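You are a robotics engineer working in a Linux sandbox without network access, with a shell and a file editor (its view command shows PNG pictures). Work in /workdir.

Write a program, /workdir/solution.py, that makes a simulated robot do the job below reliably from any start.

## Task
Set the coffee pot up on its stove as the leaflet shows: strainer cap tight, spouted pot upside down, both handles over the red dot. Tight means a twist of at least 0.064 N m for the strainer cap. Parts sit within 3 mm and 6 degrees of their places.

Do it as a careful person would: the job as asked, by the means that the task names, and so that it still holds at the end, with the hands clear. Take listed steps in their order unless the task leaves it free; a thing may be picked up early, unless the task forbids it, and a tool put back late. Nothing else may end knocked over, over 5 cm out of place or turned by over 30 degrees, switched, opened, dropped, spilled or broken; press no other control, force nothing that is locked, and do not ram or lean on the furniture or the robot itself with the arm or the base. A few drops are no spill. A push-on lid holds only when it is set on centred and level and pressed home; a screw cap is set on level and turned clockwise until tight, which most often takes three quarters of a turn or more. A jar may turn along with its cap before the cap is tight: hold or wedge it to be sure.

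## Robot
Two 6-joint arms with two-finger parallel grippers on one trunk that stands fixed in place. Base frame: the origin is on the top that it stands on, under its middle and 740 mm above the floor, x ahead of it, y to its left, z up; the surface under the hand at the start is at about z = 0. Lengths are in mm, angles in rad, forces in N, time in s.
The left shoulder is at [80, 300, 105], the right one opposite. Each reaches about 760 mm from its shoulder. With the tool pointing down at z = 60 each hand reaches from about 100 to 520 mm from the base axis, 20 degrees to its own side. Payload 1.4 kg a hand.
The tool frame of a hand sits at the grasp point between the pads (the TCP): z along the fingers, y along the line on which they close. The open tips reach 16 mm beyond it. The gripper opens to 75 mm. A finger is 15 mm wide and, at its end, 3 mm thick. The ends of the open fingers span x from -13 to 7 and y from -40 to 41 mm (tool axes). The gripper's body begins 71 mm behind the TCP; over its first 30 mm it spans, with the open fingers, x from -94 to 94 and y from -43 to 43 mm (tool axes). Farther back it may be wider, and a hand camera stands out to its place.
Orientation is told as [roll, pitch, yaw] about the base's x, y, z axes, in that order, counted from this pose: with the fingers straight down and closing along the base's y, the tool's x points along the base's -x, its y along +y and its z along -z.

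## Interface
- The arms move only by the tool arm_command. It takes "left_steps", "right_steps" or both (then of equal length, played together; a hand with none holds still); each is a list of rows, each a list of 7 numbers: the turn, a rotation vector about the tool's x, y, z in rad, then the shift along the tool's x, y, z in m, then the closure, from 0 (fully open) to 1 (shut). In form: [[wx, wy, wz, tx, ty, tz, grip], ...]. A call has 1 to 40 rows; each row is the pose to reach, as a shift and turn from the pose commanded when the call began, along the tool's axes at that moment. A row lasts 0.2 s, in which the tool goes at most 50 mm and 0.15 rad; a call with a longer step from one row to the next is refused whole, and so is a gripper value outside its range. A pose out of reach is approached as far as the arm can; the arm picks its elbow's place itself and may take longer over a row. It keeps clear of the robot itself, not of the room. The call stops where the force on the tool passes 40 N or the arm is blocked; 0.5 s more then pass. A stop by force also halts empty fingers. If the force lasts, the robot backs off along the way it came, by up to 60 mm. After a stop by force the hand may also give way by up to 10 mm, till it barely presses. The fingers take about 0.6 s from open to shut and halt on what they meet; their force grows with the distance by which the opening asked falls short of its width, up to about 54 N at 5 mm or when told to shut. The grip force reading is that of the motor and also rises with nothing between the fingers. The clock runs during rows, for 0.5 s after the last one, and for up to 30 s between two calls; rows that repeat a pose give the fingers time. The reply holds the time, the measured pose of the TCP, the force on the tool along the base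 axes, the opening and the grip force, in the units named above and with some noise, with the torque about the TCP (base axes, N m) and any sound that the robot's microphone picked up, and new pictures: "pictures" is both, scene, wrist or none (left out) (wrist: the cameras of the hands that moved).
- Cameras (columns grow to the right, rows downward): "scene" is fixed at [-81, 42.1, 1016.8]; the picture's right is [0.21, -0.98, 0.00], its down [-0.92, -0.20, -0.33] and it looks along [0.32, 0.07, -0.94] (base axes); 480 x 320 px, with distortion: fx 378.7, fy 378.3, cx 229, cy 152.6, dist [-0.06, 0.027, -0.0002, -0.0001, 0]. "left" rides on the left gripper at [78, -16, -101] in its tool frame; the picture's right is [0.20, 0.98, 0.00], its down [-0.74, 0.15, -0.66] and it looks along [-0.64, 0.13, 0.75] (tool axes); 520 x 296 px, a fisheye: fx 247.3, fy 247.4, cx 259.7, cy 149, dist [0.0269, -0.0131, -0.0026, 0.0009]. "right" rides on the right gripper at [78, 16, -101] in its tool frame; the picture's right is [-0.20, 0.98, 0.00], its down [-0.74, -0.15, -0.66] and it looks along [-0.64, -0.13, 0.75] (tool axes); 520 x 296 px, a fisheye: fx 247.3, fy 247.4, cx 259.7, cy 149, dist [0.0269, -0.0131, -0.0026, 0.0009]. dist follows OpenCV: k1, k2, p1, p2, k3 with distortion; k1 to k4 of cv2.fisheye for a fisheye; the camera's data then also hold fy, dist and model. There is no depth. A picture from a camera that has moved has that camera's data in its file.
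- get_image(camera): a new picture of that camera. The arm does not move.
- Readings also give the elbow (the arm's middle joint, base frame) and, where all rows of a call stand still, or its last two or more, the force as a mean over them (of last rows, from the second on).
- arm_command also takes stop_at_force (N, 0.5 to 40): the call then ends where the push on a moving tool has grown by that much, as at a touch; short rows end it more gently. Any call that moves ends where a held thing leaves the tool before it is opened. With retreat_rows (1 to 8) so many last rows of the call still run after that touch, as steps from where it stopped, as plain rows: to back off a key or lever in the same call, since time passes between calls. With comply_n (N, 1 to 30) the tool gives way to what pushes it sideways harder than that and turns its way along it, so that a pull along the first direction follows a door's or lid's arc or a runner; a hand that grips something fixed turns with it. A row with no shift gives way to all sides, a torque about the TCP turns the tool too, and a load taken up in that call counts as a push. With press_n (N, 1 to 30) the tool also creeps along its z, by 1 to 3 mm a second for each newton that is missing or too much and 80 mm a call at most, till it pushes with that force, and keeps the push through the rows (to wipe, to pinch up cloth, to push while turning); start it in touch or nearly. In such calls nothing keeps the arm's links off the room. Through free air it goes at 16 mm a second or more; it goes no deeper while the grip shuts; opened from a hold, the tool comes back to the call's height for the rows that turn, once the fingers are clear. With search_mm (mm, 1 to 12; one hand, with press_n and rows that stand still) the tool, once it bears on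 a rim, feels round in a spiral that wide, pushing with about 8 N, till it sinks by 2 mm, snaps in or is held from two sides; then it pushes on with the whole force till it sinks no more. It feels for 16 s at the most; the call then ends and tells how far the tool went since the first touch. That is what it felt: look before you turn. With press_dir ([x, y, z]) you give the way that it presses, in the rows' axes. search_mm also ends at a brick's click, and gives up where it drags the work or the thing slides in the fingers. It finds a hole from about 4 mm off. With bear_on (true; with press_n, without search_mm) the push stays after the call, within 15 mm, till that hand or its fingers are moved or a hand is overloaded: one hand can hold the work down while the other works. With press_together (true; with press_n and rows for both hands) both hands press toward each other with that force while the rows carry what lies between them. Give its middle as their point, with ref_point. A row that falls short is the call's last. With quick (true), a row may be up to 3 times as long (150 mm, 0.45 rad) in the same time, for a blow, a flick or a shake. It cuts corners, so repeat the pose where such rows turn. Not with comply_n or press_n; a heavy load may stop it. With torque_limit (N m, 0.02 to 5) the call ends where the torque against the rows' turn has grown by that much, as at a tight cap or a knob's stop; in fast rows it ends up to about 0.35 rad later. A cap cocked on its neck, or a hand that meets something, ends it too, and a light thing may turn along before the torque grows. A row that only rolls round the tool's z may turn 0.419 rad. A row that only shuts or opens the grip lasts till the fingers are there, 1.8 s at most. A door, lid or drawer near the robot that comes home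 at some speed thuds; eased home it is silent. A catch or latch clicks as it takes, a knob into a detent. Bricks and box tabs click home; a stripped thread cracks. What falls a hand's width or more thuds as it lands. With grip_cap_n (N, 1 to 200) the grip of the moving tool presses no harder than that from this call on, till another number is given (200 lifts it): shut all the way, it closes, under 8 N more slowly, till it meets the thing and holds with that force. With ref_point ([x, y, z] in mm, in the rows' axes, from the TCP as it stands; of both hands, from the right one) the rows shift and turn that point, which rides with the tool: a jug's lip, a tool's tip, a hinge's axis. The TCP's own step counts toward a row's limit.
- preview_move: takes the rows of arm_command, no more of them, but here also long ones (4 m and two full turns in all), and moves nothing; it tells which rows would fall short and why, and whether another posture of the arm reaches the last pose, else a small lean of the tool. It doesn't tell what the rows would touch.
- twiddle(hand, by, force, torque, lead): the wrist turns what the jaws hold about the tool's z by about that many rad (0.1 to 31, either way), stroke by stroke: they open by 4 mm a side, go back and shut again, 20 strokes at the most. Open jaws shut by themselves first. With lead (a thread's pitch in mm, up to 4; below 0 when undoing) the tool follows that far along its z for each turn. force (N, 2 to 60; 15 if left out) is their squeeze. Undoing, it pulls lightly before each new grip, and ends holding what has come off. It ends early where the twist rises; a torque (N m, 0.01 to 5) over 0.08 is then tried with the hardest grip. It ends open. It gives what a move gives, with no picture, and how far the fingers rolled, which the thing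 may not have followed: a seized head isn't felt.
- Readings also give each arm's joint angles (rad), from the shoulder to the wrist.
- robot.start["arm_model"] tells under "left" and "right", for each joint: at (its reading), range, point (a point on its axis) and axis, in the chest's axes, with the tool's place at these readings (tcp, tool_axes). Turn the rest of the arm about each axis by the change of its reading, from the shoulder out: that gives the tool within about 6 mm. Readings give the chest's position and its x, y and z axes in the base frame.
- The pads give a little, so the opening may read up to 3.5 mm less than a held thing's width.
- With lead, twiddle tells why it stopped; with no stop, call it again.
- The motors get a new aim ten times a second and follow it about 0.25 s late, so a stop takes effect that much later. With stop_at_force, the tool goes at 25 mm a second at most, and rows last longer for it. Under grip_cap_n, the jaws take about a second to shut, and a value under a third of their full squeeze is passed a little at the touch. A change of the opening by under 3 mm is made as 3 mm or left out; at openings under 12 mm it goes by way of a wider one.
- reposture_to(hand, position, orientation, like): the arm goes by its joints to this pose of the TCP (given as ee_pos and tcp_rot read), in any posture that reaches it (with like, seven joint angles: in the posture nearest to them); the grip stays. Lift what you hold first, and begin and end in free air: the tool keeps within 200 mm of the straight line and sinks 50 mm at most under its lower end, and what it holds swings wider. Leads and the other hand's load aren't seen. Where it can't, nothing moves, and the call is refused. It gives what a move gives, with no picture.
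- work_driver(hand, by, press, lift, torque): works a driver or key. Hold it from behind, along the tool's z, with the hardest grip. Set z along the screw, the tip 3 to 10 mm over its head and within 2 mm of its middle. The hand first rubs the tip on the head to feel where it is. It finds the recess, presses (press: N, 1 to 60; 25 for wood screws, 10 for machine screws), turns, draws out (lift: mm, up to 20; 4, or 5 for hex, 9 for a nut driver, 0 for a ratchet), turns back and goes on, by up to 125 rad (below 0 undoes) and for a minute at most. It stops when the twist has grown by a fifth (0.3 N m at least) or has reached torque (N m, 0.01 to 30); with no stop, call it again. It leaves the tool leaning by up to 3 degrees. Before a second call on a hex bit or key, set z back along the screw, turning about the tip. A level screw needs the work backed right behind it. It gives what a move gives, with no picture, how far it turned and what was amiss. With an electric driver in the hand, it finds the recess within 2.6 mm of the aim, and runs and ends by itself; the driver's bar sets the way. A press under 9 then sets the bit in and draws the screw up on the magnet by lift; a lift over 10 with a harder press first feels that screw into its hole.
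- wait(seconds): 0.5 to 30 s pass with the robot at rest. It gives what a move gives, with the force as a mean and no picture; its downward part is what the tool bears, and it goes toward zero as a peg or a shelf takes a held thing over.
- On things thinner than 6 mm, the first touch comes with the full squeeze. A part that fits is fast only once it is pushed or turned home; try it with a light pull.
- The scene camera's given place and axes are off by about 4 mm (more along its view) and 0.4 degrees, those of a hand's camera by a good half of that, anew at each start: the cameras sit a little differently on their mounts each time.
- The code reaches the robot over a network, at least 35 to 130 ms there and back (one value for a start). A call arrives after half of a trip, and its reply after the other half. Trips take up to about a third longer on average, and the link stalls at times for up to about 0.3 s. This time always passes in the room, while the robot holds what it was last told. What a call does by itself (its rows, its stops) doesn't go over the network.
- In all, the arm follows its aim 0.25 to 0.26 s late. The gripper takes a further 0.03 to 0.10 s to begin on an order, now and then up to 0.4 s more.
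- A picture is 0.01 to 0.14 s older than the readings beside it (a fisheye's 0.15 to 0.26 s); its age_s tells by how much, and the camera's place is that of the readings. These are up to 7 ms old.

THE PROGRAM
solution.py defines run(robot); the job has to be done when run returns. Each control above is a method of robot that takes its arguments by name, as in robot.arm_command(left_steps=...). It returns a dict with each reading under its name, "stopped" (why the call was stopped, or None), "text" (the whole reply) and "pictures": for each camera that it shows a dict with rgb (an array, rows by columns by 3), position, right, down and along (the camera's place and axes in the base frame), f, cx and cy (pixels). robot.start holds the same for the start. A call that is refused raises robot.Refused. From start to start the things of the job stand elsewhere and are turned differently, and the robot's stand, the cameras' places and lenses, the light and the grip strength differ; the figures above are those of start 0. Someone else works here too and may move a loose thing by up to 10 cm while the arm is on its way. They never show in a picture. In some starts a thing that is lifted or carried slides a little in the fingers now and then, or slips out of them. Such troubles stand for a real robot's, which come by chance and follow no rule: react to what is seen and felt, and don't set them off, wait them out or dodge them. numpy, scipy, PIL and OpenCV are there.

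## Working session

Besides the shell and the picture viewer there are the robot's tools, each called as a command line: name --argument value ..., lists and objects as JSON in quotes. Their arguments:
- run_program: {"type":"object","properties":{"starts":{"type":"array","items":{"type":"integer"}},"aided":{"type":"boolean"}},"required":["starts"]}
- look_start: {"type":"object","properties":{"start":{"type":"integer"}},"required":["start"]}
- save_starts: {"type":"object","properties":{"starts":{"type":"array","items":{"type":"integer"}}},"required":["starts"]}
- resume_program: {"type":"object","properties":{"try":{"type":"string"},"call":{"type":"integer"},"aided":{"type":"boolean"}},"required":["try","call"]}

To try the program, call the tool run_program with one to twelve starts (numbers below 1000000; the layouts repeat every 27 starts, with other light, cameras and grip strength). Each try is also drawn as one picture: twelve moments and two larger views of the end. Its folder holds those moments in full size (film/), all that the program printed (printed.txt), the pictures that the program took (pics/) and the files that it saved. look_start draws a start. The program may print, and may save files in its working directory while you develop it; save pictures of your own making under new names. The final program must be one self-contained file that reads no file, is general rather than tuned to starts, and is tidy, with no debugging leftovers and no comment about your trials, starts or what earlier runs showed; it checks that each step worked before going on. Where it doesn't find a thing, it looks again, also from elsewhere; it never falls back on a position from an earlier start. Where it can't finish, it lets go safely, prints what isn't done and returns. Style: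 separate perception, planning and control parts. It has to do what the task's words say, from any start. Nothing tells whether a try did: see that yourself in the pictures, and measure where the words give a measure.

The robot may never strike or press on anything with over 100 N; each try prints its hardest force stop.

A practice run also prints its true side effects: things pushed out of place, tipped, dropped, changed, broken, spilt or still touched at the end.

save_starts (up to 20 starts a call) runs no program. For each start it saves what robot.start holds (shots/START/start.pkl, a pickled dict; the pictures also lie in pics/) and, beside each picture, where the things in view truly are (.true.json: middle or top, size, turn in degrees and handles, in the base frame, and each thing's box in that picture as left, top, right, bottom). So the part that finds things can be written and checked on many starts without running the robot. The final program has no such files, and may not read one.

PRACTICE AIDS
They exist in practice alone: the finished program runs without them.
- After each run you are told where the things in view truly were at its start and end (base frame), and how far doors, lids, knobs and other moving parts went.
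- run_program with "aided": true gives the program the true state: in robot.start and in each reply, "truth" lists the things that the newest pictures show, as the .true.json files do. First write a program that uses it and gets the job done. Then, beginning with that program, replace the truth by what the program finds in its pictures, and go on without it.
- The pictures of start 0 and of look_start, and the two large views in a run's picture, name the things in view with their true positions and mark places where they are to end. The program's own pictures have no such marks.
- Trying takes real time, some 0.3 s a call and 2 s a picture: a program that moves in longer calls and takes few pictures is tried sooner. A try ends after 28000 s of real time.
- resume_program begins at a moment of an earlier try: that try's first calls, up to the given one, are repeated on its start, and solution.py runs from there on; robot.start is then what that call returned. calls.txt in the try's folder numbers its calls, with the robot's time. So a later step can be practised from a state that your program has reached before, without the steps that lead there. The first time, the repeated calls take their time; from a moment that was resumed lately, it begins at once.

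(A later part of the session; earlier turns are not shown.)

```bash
            self.calibrate(hand)
            if self.crew.view(hand, name, turn, 35 if name == "stove" else 25):
                self.eyes.confirmed.add(name)
                if name in CANS:
                    self.mottle[name] = self.eyes.unevenness(self.crew.last_picture, name)
                return
        self.eyes.forget(name)

    def tell_cans_apart(self):
        if all(self.world.parent[name] is None for name in CANS) and self.mottle["pot"] > self.mottle["boiler"]:
            places = [self.world.pose_of(name) for name in CANS]
            for name, place in zip(CANS, places[::-1]):
                self.world.put(name, None, place, on_table(3, 0.25))
            self.mottle = dict(zip(CANS, sorted(self.mottle.values(), reverse=True)))

    def complete(self):
        """Goes on until every thing is confirmed."""
        searches = self.searches()
        while len(self.eyes.confirmed) < len(THINGS):
            if next(searches, True):
                missing = ", ".join(name for name in THINGS if name not in self.eyes.confirmed)
                raise Trouble(f"could not find the {missing}")
            finds = [name for name in self.world.things() if name not in self.eyes.confirmed]
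            for name in sorted(finds, key=lambda name: (name != "stove", self.crew.hands_by_distance(name))):
                self.confirm(name)
        self.tell_cans_apart()
        for hand in HANDS:
            self.calibrate(hand)


# ======================================================================================
# The job: handling the parts
# ======================================================================================

IN_THE_FINGERS = spread_of(0.2, 0.2, 0.004, 0.003)
NUDGED = spread_of(0.5, 0.1, 0.008, 0.015)
RETRY_OFFSETS = [(0, 0), (0, 0), (1.3, 0), (-1.3, 0), (0, 1.3), (0, -1.3), (2.5, 0), (-2.5, 0)]


class Handling:
    """Picks parts up, and sets them on the stove or on the table."""

    def __init__(self, crew):
        self.crew, self.eyes, self.world = crew, crew.eyes, crew.world

    def seat_of(self, name):
        """Where a part belongs: on the axis of what carries it, turned as the stove is."""
        part = PARTS[name]
        return upright(*carry(self.world.pose_of(part.base), (0, 0, part.seat)), yaw_of(self.world.pose_of("stove")))

    def miss_of(self, name):
        """The pose of a part's foot, seen from its seat."""
        return inverse(self.seat_of(name)) @ self.world.pose_of(name)

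    def is_holding(self, hand):
        name = self.world.held_by(hand)
        return name is not None and self.crew.arms[hand].opening > PARTS[name].width - 5

    def check_hold(self, hand):
        if not self.is_holding(hand):
            raise Trouble(f"the {self.world.held_by(hand)} is no longer in the fingers")

    def nudge_stack(self):
        if self.world.parent.get("boiler") == "stove":
            self.world.loosen("boiler", NUDGED)

    def bring(self, name):
        """Takes a part to its seat, or to a spot from which it can be taken there."""
        transfer, is_direct = TransferPlanner(self.eyes, name).plan(self.seat_of(name))
        self.crew.park(other_hand(transfer.hand))
        is_on_seat = self.world.parent[name] is not None and norm(self.miss_of(name)[:3, 3]) < 4
        self.reach_for(name, transfer.hand, transfer.hold)
        self.grip(name, transfer.hand)
        turn = level(inverse(self.seat_of(name)) @ transfer.goal)
        turn[:3, 3] = 0
        if is_on_seat and is_direct:
            self.align(name, transfer.hand, turn, 0.5)
            self.leave_on_stove(name, transfer.hand)
            return
        self.lift(name, transfer.hand)
        checkpoint(self, name + " held", transfer=transfer, turn=turn)
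        if is_direct:
            self.put_on(name, transfer.hand, turn)
        else:
            self.put_down(name, transfer.hand, transfer.goal)

    # --- picking up

    def reach_for(self, name, hand, hold):
        """Brings the open fingers round a part, looking on the way."""
        arm, planned = self.crew.arms[hand], self.world.pose_of(name)

        def grasp():
            return level(self.world.pose_of(name)) @ hold

        def check():
            if name not in self.crew.look(hand, name):
                raise Missing(name)
            change = inverse(planned) @ self.world.pose_of(name)
            if norm(change[:3, 3]) > 15 or abs(yaw_of(change)) > 0.3:
                raise Trouble(f"the {name} has been moved")

        top = max(carry(self.world.pose_of(rider), (0, 0, THINGS[rider].height))[2]
                  for rider in self.world.with_riders(name))
        just_above = top - planned[2, 3] - PARTS[name].tip_height + 14
        self.crew.travel(hand, backed_off(grasp(), TransferPlanner.HOVER), look=True)
        check()
        arm.go(backed_off(grasp(), just_above), CARRYING, look=True)
        check()
        arm.go(grasp(), look=True)
        check()
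        self.home_in(hand, grasp, name)

    def home_in(self, hand, target, name):
        arm = self.crew.arms[hand]
        for _ in range(3):
            if norm(arm.tool[:3, 3] - target()[:3, 3]) > 1.0:
                arm.go(target(), look=True)
                self.crew.look(hand, name)

    def grip(self, name, hand):
        arm, width = self.crew.arms[hand], PARTS[name].width
        self.world.hand_over(name, hand)
        arm.set_opening(width + 6, 2)
        arm.set_opening(width - 10, 4, pictures="wrist")
        self.world.loosen(name, spread_of(1.2, 0.4, 0.015, 0.03))
        if abs(arm.opening - width) > 4.5:
            raise Trouble(f"the fingers did not close on the {name}")
        self.crew.look(hand, name)

    def lift(self, name, hand):
        arm = self.crew.arms[hand]
        height = self.miss_of(name)[2, 3]
        is_on_stove = norm(self.miss_of(name)[:2, 3]) < 30
        arm.go(raised(arm.tool, PARTS[name].entry + 10 - height if is_on_stove else TransferPlanner.LIFT), look=True)
        self.check_hold(hand)
        self.world.loosen(name, 2 * IN_THE_FINGERS)
        self.crew.look(hand, name)

    # --- putting on the stove

    def tool_for(self, name, turn, height):
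        """The pose of the tool that holds a part over its seat."""
        return raised(self.seat_of(name), height) @ turn @ inverse(self.world.value[name])

    def look_at_work(self, name, hand):
        self.check_hold(hand)
        return self.crew.look(hand, name, PARTS[name].base)

    def put_on(self, name, hand, turn):
        part = PARTS[name]
        self.crew.travel(hand, self.tool_for(name, turn, part.entry + 14), look=True)
        self.world.loosen(name, 2 * IN_THE_FINGERS)
        seen = self.look_at_work(name, hand)
        if name not in seen:
            raise Trouble(f"the {name} cannot be made out in the fingers")
        if part.base not in seen:
            raise Trouble(f"the {part.base} is not where it was")
        self.crew.travel(hand, self.tool_for(name, turn, part.entry + 8), 5, look=True)
        self.look_at_work(name, hand)
        for offset in RETRY_OFFSETS:
            aim = turn @ pose((*offset, 0))
            self.align(name, hand, aim, part.entry + 3)
            if self.lower(name, hand, aim):
                self.leave_on_stove(name, hand)
                return
        raise Trouble(f"the {name} does not go onto its seat")

    def align(self, name, hand, aim, height):
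        """Holds a part at a height over its seat, and corrects until it is centred."""
        for attempt in range(7):
            self.crew.arms[hand].go(self.tool_for(name, aim, height), is_free=height > PARTS[name].entry, look=True)
            self.look_at_work(name, hand)
            miss = inverse(aim) @ self.miss_of(name)
            if norm(miss[:2, 3]) < 0.5 + 0.1 * attempt and abs(yaw_of(miss)) < 0.015 and miss[2, 3] < height + 2.5:
                return

    def lower(self, name, hand, aim):
        """Lowers a part onto its seat in steps. Tells whether it got there."""
        entry = PARTS[name].entry
        for height in np.linspace(entry - 5, -1.5, int(entry / 14) + 1 + (entry > 8)):
            self.crew.arms[hand].go(self.tool_for(name, aim, height), is_free=False, look=True)
            self.world.loosen(name, IN_THE_FINGERS)
            self.nudge_stack()
            self.look_at_work(name, hand)
            if self.miss_of(name)[2, 3] > height + 4:
                return False
        return self.miss_of(name)[2, 3] < 2.0

    def leave_on_stove(self, name, hand):
        self.world.hand_over(name, PARTS[name].base)
        self.nudge_stack()
        self.let_go(name, hand)
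        self.world.loosen(name, spread_of(0.7, 1.2, 0.012, 0.02))
        if name not in self.crew.look(hand, name):
            raise Missing(name)

    # --- putting down

    def put_down(self, name, hand, place):
        arm = self.crew.arms[hand]
        self.crew.travel(hand, raised(place, TransferPlanner.LIFT) @ inverse(self.world.value[name]), look=True)
        self.check_hold(hand)
        self.world.loosen(name, 2 * IN_THE_FINGERS)
        self.crew.look(hand, name)
        for height in (6, -2):
            arm.go(raised(place, height) @ inverse(self.world.value[name]), is_free=height > 0)
        self.drop_from_mind(name, 3)
        self.let_go(name, hand)
        if name not in self.crew.look(hand, name):
            raise Missing(name)

    def drop_from_mind(self, name, doubt):
        """Takes a part to stand on the table, under where it was last."""
        place = self.world.pose_of(name)
        self.world.put(name, None, upright(*place[:2, 3], 0, yaw_of(place)), on_table(doubt, 0.03 * doubt))

    def let_go(self, name, hand):
        """Opens the fingers and rises clear of the part."""
        arm = self.crew.arms[hand]
        arm.set_opening(PARTS[name].width + 6, 4)
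        arm.set_opening(FULL_OPENING, 2)
        self.rise(hand)

    def rise(self, hand):
        """Goes straight up, as far as the arm can, until the fingers are over all that is near them."""
        arm, space = self.crew.arms[hand], self.crew.space(hand)
        tops = [solid.outline()[:, 2].max() for name in self.world.things() if name not in self.world.with_riders(hand)
                for solid in self.eyes.solids_of(name) if norm(solid.frame[:2, 3] - arm.tool[:2, 3]) < 70]
        heights = np.linspace(max(max(tops, default=0) + 12 - space.lowest_point(arm.tool), 5), 0, 8)
        height = next((height for height in heights if space.joints(raised(arm.tool, height)) is not None), 0)
        arm.go(raised(arm.tool, height), look=True)


# ======================================================================================
# The job: screwing the cap down
# ======================================================================================

PRESS = 27.0
TIGHT = 0.09


class Screwing:
    """Turns the cap in strokes. Pressing down keeps basket and boiler from turning along."""

    def __init__(self, handling):
        self.handling, self.crew, self.world = handling, handling.crew, handling.world
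        self.twists = []
        self.turned = 0.0
        self.is_tight = False

    def hold(self, stroke, yaw):
        return pose(self.world.pose_of("cap")[:3, 3]) @ hold_on("cap", yaw, stroke.lean)

    def tighten(self):
        cap = self.world.pose_of("cap")
        stroke = plan_stroke(self.crew.eyes, min(HANDS, key=lambda hand: norm(self.world.pose_of(hand)[:3, 3] - cap[:3, 3])))
        hand, arm = stroke.hand, self.crew.arms[stroke.hand]
        self.crew.park(other_hand(hand))
        self.crew.travel(hand, raised(self.hold(stroke, stroke.yaws[0]), 25), look=True)
        self.crew.look(hand, "cap")
        arm.go(self.hold(stroke, stroke.yaws[0]), look=True)
        while True:
            self.grip(stroke)
            self.turn(stroke)
            arm.relax()
            arm.set_opening(FULL_OPENING, 4)
            self.world.loosen("cap", spread_of(0.1, 0.4, 0.002, 0))
            self.world.loosen("boiler", spread_of(0.8, 0.1, 0.004, 0.05))
            if self.is_tight or self.turned > 1.8 * THREAD_LENGTH / THREAD_PITCH * 2 * pi:
                break
            arm.follow([self.hold(stroke, yaw) for yaw in stroke.yaws[::-1]], CARRYING, look=True)
        self.handling.rise(hand)
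        if "cap" not in self.crew.look(hand, "cap"):
            raise Missing("cap")
        if not self.is_tight:
            raise Trouble("the cap does not come tight")

    def grip(self, stroke):
        arm, width = self.crew.arms[stroke.hand], PARTS["cap"].width
        if "cap" not in self.crew.look(stroke.hand, "cap"):
            raise Missing("cap")
        self.handling.home_in(stroke.hand, partial(self.hold, stroke, stroke.yaws[0]), "cap")
        arm.set_opening(width + 6, 2)
        arm.set_opening(width - 10, 4)
        if abs(arm.opening - width) > 4.5:
            raise Trouble("the fingers did not close on the cap")

    def turn(self, stroke):
        """One stroke, in short steps, until the twist has stood well over that of the free thread twice."""
        arm, axis = self.crew.arms[stroke.hand], pose(self.world.pose_of("cap")[:3, 3])
        gripped, step, angle = inverse(axis) @ arm.tool, 0.3, 0.0
        while angle + step < stroke.yaws[0] - stroke.yaws[-1] + 0.01 and not self.is_tight:
            tools = [axis @ upright(z=-THREAD_PITCH * a / (2 * pi), yaw=-a) @ gripped
                     for a in np.linspace(angle, angle + step, 6)]
            self.twists.append(arm.press_along(tools, PRESS))
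            angle += step
            rises = np.array(self.twists[-2:]) - np.median(self.twists)
            self.is_tight = len(self.twists) > 4 and rises.min() > TIGHT
            step = 0.1 if rises[-1] > TIGHT else 0.3
        self.turned += angle
        sunk = self.world.value["cap"]
        sunk[2, 3] = max(sunk[2, 3] - THREAD_PITCH * angle / (2 * pi), PARTS["cap"].seat - THREAD_LENGTH)


# ======================================================================================
# The job: its steps
# ======================================================================================

ATTEMPTS = 7


class Job:
    def __init__(self, robot):
        self.crew = Crew(robot)
        self.world, self.eyes = self.crew.world, self.crew.eyes
        self.survey, self.handling = Survey(self.crew), Handling(self.crew)
        self.screwing = Screwing(self.handling)
        self.done = []

    def seat_height(self, name):
        return PARTS[name].seat - THREAD_LENGTH * (name == "cap" and self.screwing.is_tight)

    def is_in_place(self, name, tolerance):
        """Whether a part sits on its seat, within a share of what the task allows."""
        if self.world.parent.get(name) != PARTS[name].base:
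            return False
        miss = self.handling.miss_of(name)
        height = miss[2, 3] + PARTS[name].seat - self.seat_height(name)
        is_turned_right = not THINGS[name].has_yaw or abs(yaw_of(miss)) < tolerance * radians(6)
        return (is_turned_right and norm(miss[:2, 3]) < 3 * max(tolerance, 0.8 * (name != "boiler"))
                and height < 2.3 and tilt_of(miss) < radians(3.5))

    def settle(self):
        """Takes in that the parts that were found in place rest on their seats."""
        for name in PARTS:
            if self.is_in_place(name, 1.0) and (name != "cap" or self.screwing.is_tight):
                self.world.rest(name, self.seat_height(name), PARTS[name].play)

    def place(self, name):
        for tolerance in (0.5, 0.5, 0.7, 0.85):
            if self.is_in_place(name, tolerance):
                return
            self.handling.bring(name)
        if not self.is_in_place(name, 0.95):
            raise Trouble(f"the {name} does not sit in its place")

    def tighten_cap(self):
        if not self.screwing.is_tight:
            self.place("cap")
            self.screwing.tighten()
        if not self.is_in_place("cap", 1.0):
            raise Trouble("the cap is tight but not down on its seat")

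    def straighten(self, name):
        """Looks at a can's handle from two sides, and puts the can right if it is off."""
        hand = min(HANDS, key=lambda hand: norm(self.world.pose_of(hand)[:3, 3] - self.world.pose_of(name)[:3, 3]))
        if not any([self.crew.view(hand, name, turn) for turn in (0.8, -0.8)]):
            raise Missing(name)
        self.place(name)

    def steps(self):
        return {"the burner in its ring": partial(self.place, "burner"),
                "the boiler on the posts": partial(self.place, "boiler"),
                "the basket in the boiler": partial(self.place, "basket"),
                "the cap tight": self.tighten_cap,
                "the boiler's handle over the dot": partial(self.straighten, "boiler"),
                "the pot on top": partial(self.place, "pot"),
                "the pot's handle over the dot": partial(self.straighten, "pot")}

    def free_hands(self):
        """Puts down what a hand holds, and brings both hands up from the things."""
        for hand, arm in self.crew.arms.items():
            name = self.world.held_by(hand)
            if name and self.handling.is_holding(hand):
                self.handling.rise(hand)
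                self.handling.put_down(name, hand, spot_for_held(self.eyes, hand))
            elif name:
                self.handling.drop_from_mind(name, 40)
                self.eyes.confirmed.discard(name)
            if arm.closure > 0:
                arm.relax()
                arm.set_opening(FULL_OPENING, 4)
            if self.crew.space(hand).clearance(arm.tool) < ROUTE_MARGIN + 3:
                self.handling.rise(hand)

    def attempt(self, step):
        """Does a step; after a setback, frees the hands, finds what is lost and does it again."""
        for attempts_left in reversed(range(ATTEMPTS)):
            try:
                self.free_hands()
                self.survey.complete()
                step()
                self.settle()
                return
            except Trouble as trouble:
                print("Setback:", trouble)
                if isinstance(trouble, Missing):
                    self.doubt(trouble.name)
                if not attempts_left:
                    raise

    def doubt(self, name):
        if self.world.parent[name] not in HANDS:
            self.eyes.confirmed.discard(name)

    def run(self):
        self.survey.scan_scene(self.crew.robot.start["pictures"])
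        try:
            for words, step in self.steps().items():
                checkpoint(self, words)
                self.attempt(step)
                self.done.append(words)
        except Trouble:
            print("Not done:", "; ".join(words for words in self.steps() if words not in self.done))
        try:
            self.free_hands()
            for hand in HANDS:
                self.crew.park(hand)
        except Trouble as trouble:
            print("The hands may not be clear:", trouble)


def run(robot):
    Job(robot).run()
E
python3 - <<'E'
p='/workdir/src/1_geometry.py'; s=open(p).read()
s=s.replace('''    """A step could not be done."""
''','''    """A step could not be done."""


class Missing(Trouble):
    """A thing is not seen where it should be."""

    def __init__(self, name):
        super().__init__(f"the {name} is not where it was")
        self.name = name
''')
open(p,'w').write(s)
p='/workdir/src/6_planning.py'; s=open(p).read()
s=s.replace('''def level(place):''','''def spot_for_held(eyes, hand):
    """A place near by on which a hand can put down what it holds."""
    world, space = eyes.world, Space(eyes, hand)
    name = world.held_by(hand)
    yaw = yaw_of(world.pose_of(name))
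    for spot in sorted(free_spots(eyes, name), key=lambda spot: norm(spot[:3, 3] - world.pose_of(name)[:3, 3])):
        for turn in sorted(wrap(TURNS), key=abs):
            place = spot @ upright(yaw=yaw + turn)
            tools = [raised(place, height) @ inverse(world.value[name]) for height in (0, 40, 80)]
            if min(space.clearance(tool, over_table=False) for tool in tools) > 18:
                return place
    raise Trouble(f"there is no room to put the {name} down")


def level(place):''')
s=s.replace("def clearance(self, tool, extra=None, over_table=True)","def clearance(self, tool, over_table=True)").replace('''        if extra is not None:
            gaps.append((extra.distances(hand[:, :3]) - hand[:, 3]).min())
''','')
open(p,'w').write(s)
E
cat > dev_tail.py <<'E'


# ---------------------------------------------------------------- development harness
import pickle as _pk, traceback as _tb, copy as _cp, sys as _sys
np.set_printoptions(precision=2, suppress=True, linewidth=200)
_LOG = []; _S = {'n': 0, 'truth': {}}
def _truth(t):
    n = t['name'].split()[-1]; a = np.radians(t['yaw']); o = {'boiler': -30, 'pot': -14.5, 'stove': -21.5}.get(n, 0)
    return n, np.array([t['centre'][0] + o * cos(a), t['centre'][1] + o * sin(a), t['foot_top_z'][0], t['yaw'], t['tilt']])
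def _where():
    f = _sys._getframe(2); out = []
    while f:
        if isinstance(f.f_locals.get('self'), (Job, Survey, Handling, Screwing)) and f.f_code.co_name[0] != '_': out.append(f.f_code.co_name)
        f = f.f_back
    return '<'.join(out[:3])
class _Robot:
    def __init__(s, r): s.r = r; s.start = r.start; s.Refused = r.Refused
    def __getattr__(s, name):
        def call(**k):
            try: o = getattr(s.r, name)(**k)
            except s.Refused as x: print('#%d REFUSED' % _S['n'], name, x); raise
            _S['n'] += 1
            e = {'n': _S['n'], 'call': name, 'args': k, 'where': _where(), 'reply': {a: b for a, b in o.items() if a not in ('pictures', 'arm_model')}}
            if o.get('pictures'):
                e['pics'] = {c: {**p, 'rgb': cv2.imencode('.png', np.asarray(p['rgb']))[1].tobytes()} for c, p in o['pictures'].items()}
            if 'job' in _S: e['cmd'] = {h: a.commanded for h, a in _S['job'].crew.arms.items()}
            _LOG.append(e)
            if o.get('truth'): _S['truth'] = dict(_truth(t) for t in o['truth'] if 'foot_top_z' in t)
            txt = o.get('text', '')
            snd = [l for l in txt.splitlines() if 'sound' in l.lower() or 'heard' in l.lower()]
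            if o.get('stopped') or snd: print('#%d' % _S['n'], 'STOP/SOUND', o.get('stopped'), snd, e['where'])
            return o
        return call
_SKIP = ('robot', 'eyes', 'world', 'lag', 'reply', 'crew', 'arms', 'survey', 'handling', 'screwing', 'last_picture')
def _objects(job):
    o = {'job': job, 'world': job.world, 'eyes': job.eyes, 'survey': job.survey, 'handling': job.handling, 'screwing': job.screwing, 'crew': job.crew}
    for h, a in job.crew.arms.items(): o[h] = a; o[h + ' lag'] = a.lag
    return o
def checkpoint(_, label, **more):
    more = {k: (tuple(v) if isinstance(v, tuple) else v) for k, v in more.items()}
    print('#%d checkpoint' % _S['n'], label, *(['%s lean %.2f merit %.0f' % (more['transfer'][1], to_polar('left', more['transfer'][2])[4], more['transfer'][0])] if 'transfer' in more else []))
    _LOG.append({'n': _S['n'], 'call': 'checkpoint', 'label': label, 'more': more,
                 'state': _cp.deepcopy({n: {k: v for k, v in o.__dict__.items() if k not in _SKIP} for n, o in _objects(_S['job']).items()})})
def restore(job, path, n):
    e = [e for e in _pk.load(open(path, 'rb')) if e['call'] == 'checkpoint' and e['n'] == n][-1]; _S['n'] = n
    for name, o in _objects(job).items(): o.__dict__.update(e['state'][name])
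    for a in job.crew.arms.values(): a.reply = {}
    return e
_fit0, _look0, _init0, _follow0, _press0 = Eyes.fit, Crew.look, Job.__init__, Arm.follow, Arm.press_along
def _fit(s, name, *a, **k):
    f = _fit0(s, name, *a, **k)
    if f: _S.setdefault('fits', []).append('%s %.2f/%d/%.0f' % (name[:3], f.support, f.count, f.surprise))
    return f
def _look(s, hand, *first):
    _S['fits'] = []; w = s.world
    before = _cp.deepcopy(w.__dict__)
    r = _look0(s, hand, *first)
    _LOG.append({'n': _S['n'], 'call': 'look', 'hand': hand, 'first': first, 'before': before, 'after': _cp.deepcopy({k_: v for k_, v in w.__dict__.items() if k_ != 'covariance'}), 'opening': dict(s.eyes.opening), 'leaflet': s.eyes.leaflet, 'seen': r, 'confirmed': set(s.eyes.confirmed)})
    extra = ''; T = _S['truth']
    for name in first[:1]:
        if name in PARTS and PARTS[name].base in w.things() and w.parent[name] is not None:
            m = _S['job'].handling.miss_of(name)
            if norm(m[:2, 3]) < 25:
                extra = ' MISS %s y%.1f t%.1f' % (m[:3, 3].round(1), np.degrees(yaw_of(m)) * THINGS[name].has_yaw, np.degrees(tilt_of(m))); b = PARTS[name].base
                if name in T and b in T and 'stove' in T:
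                    extra += ' true %s y%.0f t%.0f' % ((rot_z(-radians(T['stove'][3])) @ (T[name][:3] - T[b][:3]) - (0, 0, PARTS[name].seat)).round(1), wrap(radians(T[name][3] - T['stove'][3])) * 57.3 * THINGS[name].has_yaw, T[name][4])
    print('#%d %s %s %s |' % (_S['n'], _where().split('<')[0], hand[0], ','.join(first)), ' '.join(_S['fits']), ('NOT SEEN %s' % (set(first) - r)) if set(first) - r else '', extra)
    return r
def _init(s, robot): _init0(s, robot); _S['job'] = s
def _follow(s, tools, *a, **k):
    q = s.world.joints_at(s.hand, tools[-1]); r = _follow0(s, tools, *a, **k)
    if _VERBOSE: print('#%d   move %s' % (_S['n'], s.hand[0]), 'to', tools[-1][:3, 3].round(0), 'err', (s.tool[:3, 3] - tools[-1][:3, 3]).round(1), 'dq', ((s.joints - q) * 1000).round(0), 'w%.1f' % s.opening)
    return r
def _press(s, tools, push):
    r = _press0(s, tools, push); J = jacobian(s.hand, s.joints); J[:3] /= 1000
    W = np.linalg.solve(J.T, JOINT_STIFFNESS * (s.joints - joints_for(s.hand, s.commanded) - s.lag.expected(0)))
    print('#%d   press twist %.2f lag-twist %.2f F' % (_S['n'], r, W[5]), s.reply[s.hand + '_wrist_force'], 'err', (s.tool[:3, 3] - tools[-1][:3, 3]).round(1))
    return r
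Eyes.fit, Crew.look, Job.__init__, Arm.follow, Arm.press_along = _fit, _look, _init, _follow, _press
_VERBOSE = False
_run0 = run
def run(robot):
    try: (globals().get('experiment') or _run0)(_Robot(robot))
    except Exception: print(_tb.format_exc())
    finally: _pk.dump(_LOG, open('log.pkl', 'wb')); print('END')
E
./build.sh dev; python3 -m pyflakes solution.py 2>/dev/null | head
```

```text
2128 solution.py
```

run_program --starts '[1]' --aided true

```text
start 1: the program ran to its end; ended at 54 s after 18 calls; force stops 0; side effects: none; picture: runs/017_start1/film.png
truly, at the start (base frame, mm): spirit stove middle [143.0, 92.0, 34.0], turned 98.0 degrees; brass burner middle [341.0, -121.0, 12.0], turned -50.0 degrees; water boiler middle [291.0, 65.0, 30.0], turned 70.0 degrees; coffee basket middle [266.0, 242.0, 34.0], turned 114.0 degrees; spouted pot middle [171.0, -64.0, 30.0], turned 165.0 degrees; strainer cap middle [442.0, 293.0, 6.0], turned -19.0 degrees; leaflet middle [612.0, 154.0, 133.0], turned -87.0 degrees
truly, at the end (base frame, mm): spirit stove middle [143.0, 92.0, 34.0], turned 98.0 degrees; brass burner middle [341.0, -121.0, 12.0], turned -50.0 degrees; water boiler middle [291.0, 65.0, 30.0], turned 70.0 degrees; coffee basket middle [266.0, 242.0, 34.0], turned 114.0 degrees; spouted pot middle [171.0, -64.0, 30.0], turned 165.0 degrees; strainer cap middle [442.0, 293.0, 6.0], turned -19.0 degrees
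#0 checkpoint the burner in its ring
#6 confirm l stove | sto 0.91/112/2  
#7 calibrate l stove | sto 0.90/112/3  
#8 calibrate l stove | sto 0.94/133/1  
#9 calibrate l stove | sto 0.87/133/1  
#10 confirm l boiler | boi 0.98/64/1 sto 0.80/15/0  
#11 confirm l basket | bas 0.88/86/2 sto 0.98/100/6 boi 1.00/14/3  
#12 confirm l cap | cap 0.89/64/2  
#14 calibrate r stove | sto 0.90/133/9 boi 0.95/76/3 bas 0.80/49/3  
#15 calibrate r stove | sto 0.98/122/1 boi 0.95/88/2 bas 0.86/50/4  
#16 calibrate r stove | sto 0.98/121/1 boi 1.00/20/0 bas 0.78/92/1  
#17 confirm r burner | bur 1.00/32/1 sto 0.23/13/3 boi 0.92/85/1  
#18 confirm r pot | pot 0.95/76/4 sto 0.90/60/1 bur 1.00/32/0 boi 0.93/73/1  
Setback: a pose is out of the right arm's reach
Setback: a pose is out of the right arm's reach
Setback: a pose is out of the right arm's reach
Setback: a pose is out of the right arm's reach
Setback: a pose is out of the right arm's reach
Setback: a pose is out of the right arm's reach
Setback: a pose is out of the right arm's reach
Not done: the burner in its ring; the boiler on the posts; the basket in the boiler; the cap tight; the boiler's handle over the dot; the pot on top; the pot's handle over the dot
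The hands may not be clear: a pose is out of the right arm's reach
END
```

```bash
cd /workdir && wc -l src/*.py dev_tail.py && cat build.sh && cat src/1_geometry.py src/2_models.py
```

```text
   176 src/1_geometry.py
   222 src/2_models.py
   145 src/3_perception.py
   293 src/4_tracking.py
   179 src/5_eyes.py
   334 src/6_planning.py
   222 src/7_control.py
   472 src/8_job.py
    85 dev_tail.py
  2128 total
#!/bin/bash
# ./build.sh final | dev [experiment.py]
cd /workdir
if [ "$1" = final ]; then cat src/[0-9]_*.py | grep -v '^ *checkpoint(' > solution.py
else cat src/[0-9]_*.py dev_tail.py $2 > solution.py; fi
python3 -c "import ast;ast.parse(open('solution.py').read())" && wc -l solution.py
"""Sets a flip coffee pot up on its spirit stove.

The order is the leaflet's: burner into the ring, boiler onto the posts, basket into the
boiler, strainer cap screwed tight, spouted pot upside down on top, handles over the dot.

Parts of the file: geometry, models, perception, planning, control, the job.
Lengths are in mm, angles in rad, forces in N. Poses are 4 x 4 matrices.
"""
import itertools
from collections import namedtuple
from functools import partial
from math import acos, asin, atan2, cos, hypot, pi, radians, sin

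import cv2
import numpy as np
from scipy.ndimage import gaussian_filter1d
from scipy.spatial.transform import Rotation


class Trouble(Exception):
    """A step could not be done."""


class Missing(Trouble):
    """A thing is not seen where it should be."""

    def __init__(self, name):
        super().__init__(f"the {name} is not where it was")
        self.name = name


# ======================================================================================
# Geometry
# ======================================================================================

def rot_x(a):
    return np.array([[1, 0, 0], [0, cos(a), -sin(a)], [0, sin(a), cos(a)]])


def rot_y(a):
    return np.array([[cos(a), 0, sin(a)], [0, 1, 0], [-sin(a), 0, cos(a)]])


def rot_z(a):
    return np.array([[cos(a), -sin(a), 0], [sin(a), cos(a), 0], [0, 0, 1]])


def pose(position=(0, 0, 0), rotation=None):
    matrix = np.eye(4)
    matrix[:3, 3] = position
    if rotation is not None:
        matrix[:3, :3] = rotation
    return matrix


def upright(x=0.0, y=0.0, z=0.0, yaw=0.0):
    return pose((x, y, z), rot_z(yaw))


def raised(matrix, height):
    return pose((0, 0, height)) @ matrix


def inverse(matrix):
    return pose(-matrix[:3, :3].T @ matrix[:3, 3], matrix[:3, :3].T)


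def carry(matrix, points):
    return np.asarray(points, float) @ matrix[:3, :3].T + matrix[:3, 3]


def from_twist(twist):
    """The pose of a shift and a rotation vector."""
    return pose(twist[:3], cv2.Rodrigues(np.array(twist[3:], float))[0])


def to_twist(matrix):
    return np.concatenate([matrix[:3, 3], cv2.Rodrigues(matrix[:3, :3].copy())[0].ravel()])


def adjoint(matrix):
    """Takes small twists from a frame to the frame that it is given in."""
    result = np.kron(np.eye(2), matrix[:3, :3])
    result[:3, 3:] = np.cross(matrix[:3, 3], matrix[:3, :3].T).T
    return result


def yaw_of(matrix):
    return atan2(matrix[1, 0] - matrix[0, 1], matrix[0, 0] + matrix[1, 1])


def tilt_of(matrix):
    return acos(min(1.0, matrix[2, 2]))


def wrap(angle):
    return (angle + pi) % (2 * pi) - pi


def norm(vectors):
    return np.linalg.norm(vectors, axis=-1)


def unit(vectors):
    return vectors / (norm(vectors)[..., None] + 1e-12)


def ring(radius, z, count, x=0.0):
    angles = np.arange(count) * 2 * pi / count
    return np.column_stack([x + radius * np.cos(angles), radius * np.sin(angles), np.full(count, z)])


def lattice(xs, ys, zs):
    return np.array(list(itertools.product(xs, ys, zs)), float)


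class Solid:
    """A box, or an upright cylinder, with its middle and half sizes."""

    def __init__(self, frame, half, is_round):
        self.frame, self.half, self.is_round = frame, np.array(half, float), is_round

    def placed(self, frame):
        return Solid(frame @ self.frame, self.half, self.is_round)

    def local(self, points):
        return (points - self.frame[:3, 3]) @ self.frame[:3, :3]

    def hides(self, points, eye, grow):
        """Which points the solid, grown on all sides, hides from the eye."""
        start = self.local(points)
        way = self.local(eye) - start + 1e-9
        half = self.half + grow
        low, high = (-half - start) / way, (half - start) / way
        enter, leave = np.minimum(low, high).max(-1), np.maximum(low, high).min(-1)
        if self.is_round:
            a = (way[:, :2] ** 2).sum(1)
            b = (way[:, :2] * start[:, :2]).sum(1)
            root = np.sqrt(np.maximum(b * b - a * ((start[:, :2] ** 2).sum(1) - half[0] ** 2), 0))
            enter, leave = np.maximum(enter, (-b - root) / a), np.minimum(leave, (-b + root) / a)
        return (enter < leave) & (leave > 0) & (enter < 1)

    def outline(self):
        """Points along the edges."""
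        x, y, z = self.half
        if self.is_round:
            return carry(self.frame, np.vstack([ring(x, h, 12) for h in (-z, 0, z)]))
        return carry(self.frame, lattice((-x, 0, x), (-y, y), (-z, z)))


class SolidSet:
    """Many solids, for quick distances."""

    def __init__(self, solids):
        self.frames = np.array([solid.frame for solid in solids])
        self.halves = np.array([solid.half for solid in solids])
        self.is_round = np.array([solid.is_round for solid in solids])

    def distances(self, points):
        """From each solid (rows) to each point (columns); below zero inside."""
        local = np.abs((points - self.frames[:, None, :3, 3]) @ self.frames[:, :3, :3])
        local[self.is_round, :, 0] = norm(local[self.is_round, :, :2])
        local[self.is_round, :, 1] = 0
        beyond = local - self.halves[:, None]
        return norm(np.maximum(beyond, 0)) + np.minimum(beyond.max(-1), 0)


def cylinder(radius, bottom, top):
    return Solid(pose((0, 0, (bottom + top) / 2)), (radius, radius, (top - bottom) / 2), True)


def box(low, high):
    low, high = np.array(low, float), np.array(high, float)
    return Solid(pose((low + high) / 2), (high - low) / 2, False)


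# ======================================================================================
# Models: the robot
# ======================================================================================

HANDS = ("left", "right")
MIRROR = {"left": -1, "right": 1}
FOOT = {"left": np.array([60.0, 300.0, 0.0]), "right": np.array([60.0, -300.0, 0.0])}
SHOULDER_OUT, SHOULDER_UP, UPPER_ARM, WRIST_DROP = 20.0, 105.0, 264.0, 74.0
FOREARM, ELBOW_CRANK = hypot(245, 60), atan2(60, 245)
WRIST_IN_TOOL = np.array([-44.0, 0.0, -166.3])
MOVING_JOINTS = [0, 1, 3, 4, 5, 6]
JOINT_LOW = np.array([-2.583, -1.535, 0.035, -1.535, 0.035, -2.059])
JOINT_HIGH = np.array([3.019, 2.059, 3.054, 1.535, 3.106, 2.059])
DOWN = np.diag([-1.0, 1.0, -1.0])
FULL_OPENING = 75.0
CAMERA_IN_TOOL = {
    hand: pose((78.2, 16.1 * m, -99.8), rot_z(m * 0.2049) @ rot_y(-0.7163) @ rot_z(pi / 2))
    for hand, m in MIRROR.items()}

# A finger from its end back: z, the x of its two edges, and its thickness (tool axes).
FINGER_PROFILE = np.array([[15.5, -4, 6.5, 3], [0, -19, 8, 6], [-20, -38, 9, 10],
                           [-40, -62, 10, 19], [-58, -98, 10, 27], [-80, -98, 10, 27]])


def arm_chain(hand, q):
    """The tool's pose, and a point on each joint's axis with the axes."""
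    m = MIRROR[hand]
    swing = rot_z(m * q[0])
    out, side, up = swing.T
    shoulder = FOOT[hand] + SHOULDER_OUT * out + SHOULDER_UP * up
    elbow = shoulder + UPPER_ARM * (sin(q[1]) * out + cos(q[1]) * up)
    slope = q[1] + q[2] - ELBOW_CRANK
    knuckle = elbow + FOREARM * (sin(slope) * out + cos(slope) * up)
    pitched = swing @ rot_y(q[1] + q[2] + q[3] - pi)
    wrist = knuckle - WRIST_DROP * pitched[:, 2]
    turned = pitched @ rot_x(-m * (q[4] - pi / 2)) @ rot_z(-m * q[5])
    tool = pose(wrist - turned @ DOWN @ WRIST_IN_TOOL, turned @ DOWN)
    points = np.array([FOOT[hand], shoulder, elbow, knuckle, wrist, wrist])
    axes = np.array([m * up, side, side, side, -m * pitched[:, 0], -m * turned[:, 2]])
    return tool, points, axes


def tool_pose(hand, q):
    return arm_chain(hand, q)[0]


def jacobian(hand, q):
    tool, points, axes = arm_chain(hand, q)
    return np.vstack([np.cross(axes, tool[:3, 3] - points).T, axes.T])


def joints_for(hand, tool):
    """The joint angles, elbow up, for a pose of the tool; None beyond the arm's length."""
    m = MIRROR[hand]
    x, y, z = carry(tool, WRIST_IN_TOOL) - FOOT[hand]
    swing = atan2(y, x)
    rest = rot_z(-swing) @ tool[:3, :3] @ DOWN
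    pitch = atan2(rest[0, 2], rest[2, 2])
    out = hypot(x, y) - SHOULDER_OUT + WRIST_DROP * sin(pitch)
    up = z - SHOULDER_UP + WRIST_DROP * cos(pitch)
    cosine = (out ** 2 + up ** 2 - UPPER_ARM ** 2 - FOREARM ** 2) / (2 * UPPER_ARM * FOREARM)
    if abs(cosine) > 0.985:
        return None
    bend = acos(cosine)
    lift = atan2(out, up) - atan2(FOREARM * sin(bend), UPPER_ARM + FOREARM * cosine)
    elbow = bend + ELBOW_CRANK
    return np.array([m * swing, lift, elbow, pitch + pi - lift - elbow,
                     pi / 2 + m * asin(rest[1, 2]), -m * atan2(rest[1, 0], rest[1, 1])])


def finger_balls(opening):
    """Balls (x, y, z, radius) that fill both fingers, in the tool frame."""
    balls = []
    for z in (14, 10, 5, 0, -6, -12, -20, -29, -40, -55, -70):
        back, front, thick = (np.interp(-z, -FINGER_PROFILE[:, 0], FINGER_PROFILE[:, k])
                              for k in (1, 2, 3))
        radius = thick / 2
        for x in np.linspace(back + radius, front - radius, 3 if z > -10 else 5):
            balls += [(x, side * (opening / 2 + radius), z, radius) for side in (-1, 1)]
    return np.array(balls)


def palm_balls(hand):
    """Balls round the gripper's body and its camera, in the tool frame."""
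    y = CAMERA_IN_TOOL[hand][1, 3]
    return np.array([(x, side, -96, 27) for x in (-12, -45, -78) for side in (-30, 0, 30)]
                    + [(-44, 0, -135, 36), (15, y / 2, -122, 14), (45, y, -122, 14), (84, y, -109, 24)])


def link_balls(points, axes, m):
    """Balls along the upper arm (the first six), the forearm and the wrist."""
    _, shoulder, elbow, knuckle, wrist, _ = points
    crank = elbow + 0.18 * (knuckle - elbow) + 40 * np.cross(unit(knuckle - elbow), axes[1])
    centres = np.vstack([np.linspace(shoulder, elbow, 6), elbow, np.linspace(crank, knuckle, 6),
                         wrist, wrist - m * 55 * axes[4]])
    return np.column_stack([centres, [44] * 6 + [54, 46, 38, 36, 36, 38, 46, 38, 40]])


def arm_balls(hand, q, fingers, tool=None):
    """Balls round a whole arm: 15 for its links, then the hand's."""
    read_tool, points, axes = arm_chain(hand, q)
    balls = np.vstack([palm_balls(hand), fingers])
    balls[:, :3] = carry(read_tool if tool is None else tool, balls[:, :3])
    return np.vstack([link_balls(points, axes, MIRROR[hand]), balls])


MAST = [cylinder(52, 0, 40), cylinder(36, 0, 130), box((-180, -60, 590), (-90, 60, 730)),
        cylinder(20, 0, 520).placed(pose((0, 0, 100), rot_y(-0.335)))]
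ARM_STANDS = [solid.placed(pose(FOOT[hand])) for hand in HANDS
              for solid in (box((-38, -102, 0), (38, 102, 20)), cylinder(50, 0, 110))]


# ======================================================================================
# Models: the things
# ======================================================================================
# A thing's frame lies on its axis at its foot; x points to the handle or to the red dot.

BRIGHTNESS, WARMTH, REDNESS, BLUE = range(4)

# An outline to fit: points with their outward directions and tangents, the picture channel
# it shows in, the sign of the step outward (0 for a dark line), from which side it can be used,
# and how far it seems shifted toward the eye, as the edge of a rounded, mirroring rim does.
Edge = namedtuple("Edge", "points outward tangent channel sign side drift")

# solids: its shape. edges: for the exact fit. patches: (material, points) for the search.
Thing = namedtuple("Thing", "height has_yaw solids edges patches")


def round_edge(radius, z, channel, sign, side="all", drift=0.0, x=0.0, count=48):
    outward = ring(1, 0, count)
    return Edge(ring(radius, z, count, x), outward, np.cross((0, 0, 1), outward), channel, sign, side, drift)


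def straight_edge(start, end, outward, channel, sign, side="all", count=20):
    points = np.linspace(start, end, count + 2)[1:-1]
    return Edge(points, np.tile(outward, (count, 1)), np.tile(unit(points[1] - points[0]), (count, 1)),
                channel, sign, side, 0.0)


def board_edges(z, side):
    corners = [(-55.1, -52, z), (98.2, -52, z), (98.2, 52, z), (-55.1, 52, z)]
    outward = [(0, -1, 0), (1, 0, 0), (0, 1, 0), (-1, 0, 0)]
    return [straight_edge(corners[k], corners[(k + 1) % 4], outward[k], BRIGHTNESS, 1, side)
            for k in range(4)]


def can(handle_z, rims, extra=()):
    """The boiler and the pot: a metal can with a black handle."""
    handle = [straight_edge((47, 0, handle_z), (86, 0, handle_z), (0, 6.7 * side, 0),
                            BRIGHTNESS, 1, "rod", 12) for side in (-1, 1)]
    return Thing(
        60, True,
        [cylinder(28, 0, 60), box((28, -7, handle_z - 6), (88, 7, handle_z + 6)), *extra],
        rims + handle,
        [("metal", np.vstack([ring(21, 60, 10), ring(9, 60, 4)])),
         ("wood", ring(39, 60, 14)[1:]),
         ("black", lattice((52, 62, 72, 82), [0], [handle_z])),
         ("wood", np.vstack([lattice((60, 80), (-17, 17), [handle_z]), (100, 0, handle_z)]))])


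THINGS = {
    "stove": Thing(
        67, True,
        [box((-55, -52, 0), (98, 52, 14))]
        + [box((27, -2, 14), (39, 2, 67)).placed(upright(yaw=pi / 4 + k * pi / 2)) for k in range(4)],
        board_edges(14, "far") + board_edges(1.5, "near")
        + [round_edge(27.3, 21.4, BRIGHTNESS, -1, "far"), round_edge(23.85, 21.4, BRIGHTNESS, 1, "near"),
           round_edge(7, 14.5, REDNESS, -1, x=80.7, count=20)],
        [("brown", np.vstack([lattice((-46, 0, 44, 66, 90), (-43, 43), [14]),
                              lattice((-46, 44, 60), (-12, 12), [14])])),
         ("red", ring(2, 14, 3, 80.7)),
         ("wood", np.vstack([lattice((-40, 0, 40, 80), (-68, 68), [7]),
                             lattice((-71, 114), (-30, 30), [7])]))]),
    "burner": Thing(
        24, False, [cylinder(22, 0, 17), cylinder(17, 0, 24)],
        [round_edge(11.0, 24.3, BLUE, -1, count=32), round_edge(21.85, 0.6, WARMTH, -1, "foot")],
        [("metal", ring(4, 24, 4)), ("brass", ring(18, 21, 10)), ("wood", ring(38, 14, 10))]),
    "boiler": can(44, [round_edge(27.9, 59.3, WARMTH, 1, drift=-0.8, count=64)]),
    "basket": Thing(
        68, False, [cylinder(26, 0, 50), cylinder(28, 49, 53), cylinder(23.5, 50, 68)],
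        [round_edge(20.95, 68, BRIGHTNESS, 1, drift=0.2), round_edge(28.15, 52.6, WARMTH, 1, "near"),
         round_edge(24.45, 58.5, BRIGHTNESS, 0, "near"), round_edge(25.4, 0.4, WARMTH, -1, "foot")],
        [("brown", np.vstack([ring(14, 66, 8), ring(5, 66, 3)])), ("thin metal", ring(24.5, 64, 12)),
         ("wood", ring(43, 58, 12))]),
    "cap": Thing(
        13, False, [cylinder(25.4, 0, 12.5)],
        [round_edge(25.2, 11.8, WARMTH, 1, drift=2.5, count=64), round_edge(25.4, 0, WARMTH, -1, "foot"),
         round_edge(3.7, 12.3, BRIGHTNESS, 0, "close", count=12),
         round_edge(11.9, 12.3, BRIGHTNESS, 0, "close", count=32)],
        [("bright metal", ring(21, 13, 10)), ("metal", ring(10, 13, 6)), ("wood", ring(33, 12, 12))]),
    "pot": can(16, [round_edge(27.85, 59.7, WARMTH, 1, drift=1.7, count=64),
                    round_edge(27.7, -1, WARMTH, -1, "foot")],
               [box((-59, -5, 14), (-28, 5, 56))]),
}

# The leaflet leans back from its foot at y = -96; the wall is behind it.
LEAFLET_FACE = pose((0, -96, 0), rot_x(radians(60)))
LEAFLET_SOLIDS = [box((-212, 0, -12), (212, 308, 0)).placed(LEAFLET_FACE),
                  box((-212, -20, 0), (212, 98, 130)), box((-212, 50, 0), (212, 98, 265))]
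WALL = box((-450, 115, 0), (450, 400, 900))
LEAFLET_PATCHES = [
    ("bright metal", carry(LEAFLET_FACE, np.vstack([lattice(range(-190, 200, 38), [12], [0]),
                                                    lattice((-196, 196), (30, 130, 170, 280), [0]),
                                                    lattice((-100, 2, 100), (50, 110, 200), [0])]))),
    ("brown", carry(LEAFLET_FACE, [(-140, 190, 0), (-160, 194, 0), (65, 45, 0), (180, 52, 0),
                                   (125, 50, 0), (175, 90, 0), (125, 92, 0)])),
    ("wood", np.vstack([lattice(range(-200, 201, 50), [-112], [0]), lattice((-232, 232), [-90], [0])]))]

# How a part goes on: what carries it, its seat above that thing's foot, its play there, and the
# height above the seat at which it first meets that thing. How it is held: its width, the height of
# the finger ends above its foot, how far behind them its axis passes, and the best lean of the hand.
Part = namedtuple("Part", "base seat play entry width tip_height depth lean")
PARTS = {
    "burner": Part("stove", 16, 1.2, 51, 44, 11, 5, 0.38),
    "boiler": Part("stove", 56, 1.2, 11, 56, 32, 10, 0.1),
    "basket": Part("boiler", 10, 0.5, 50, 48, 57, 5, 0.1),
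    "cap": Part("basket", 64.2, 0.3, 4, 51, 3.5, 5, 0.0),
    "pot": Part("basket", 53, 0.8, 18, 56, 30, 10, 0.1),
}
THREAD_PITCH, THREAD_LENGTH = 3.0, 6.0
```

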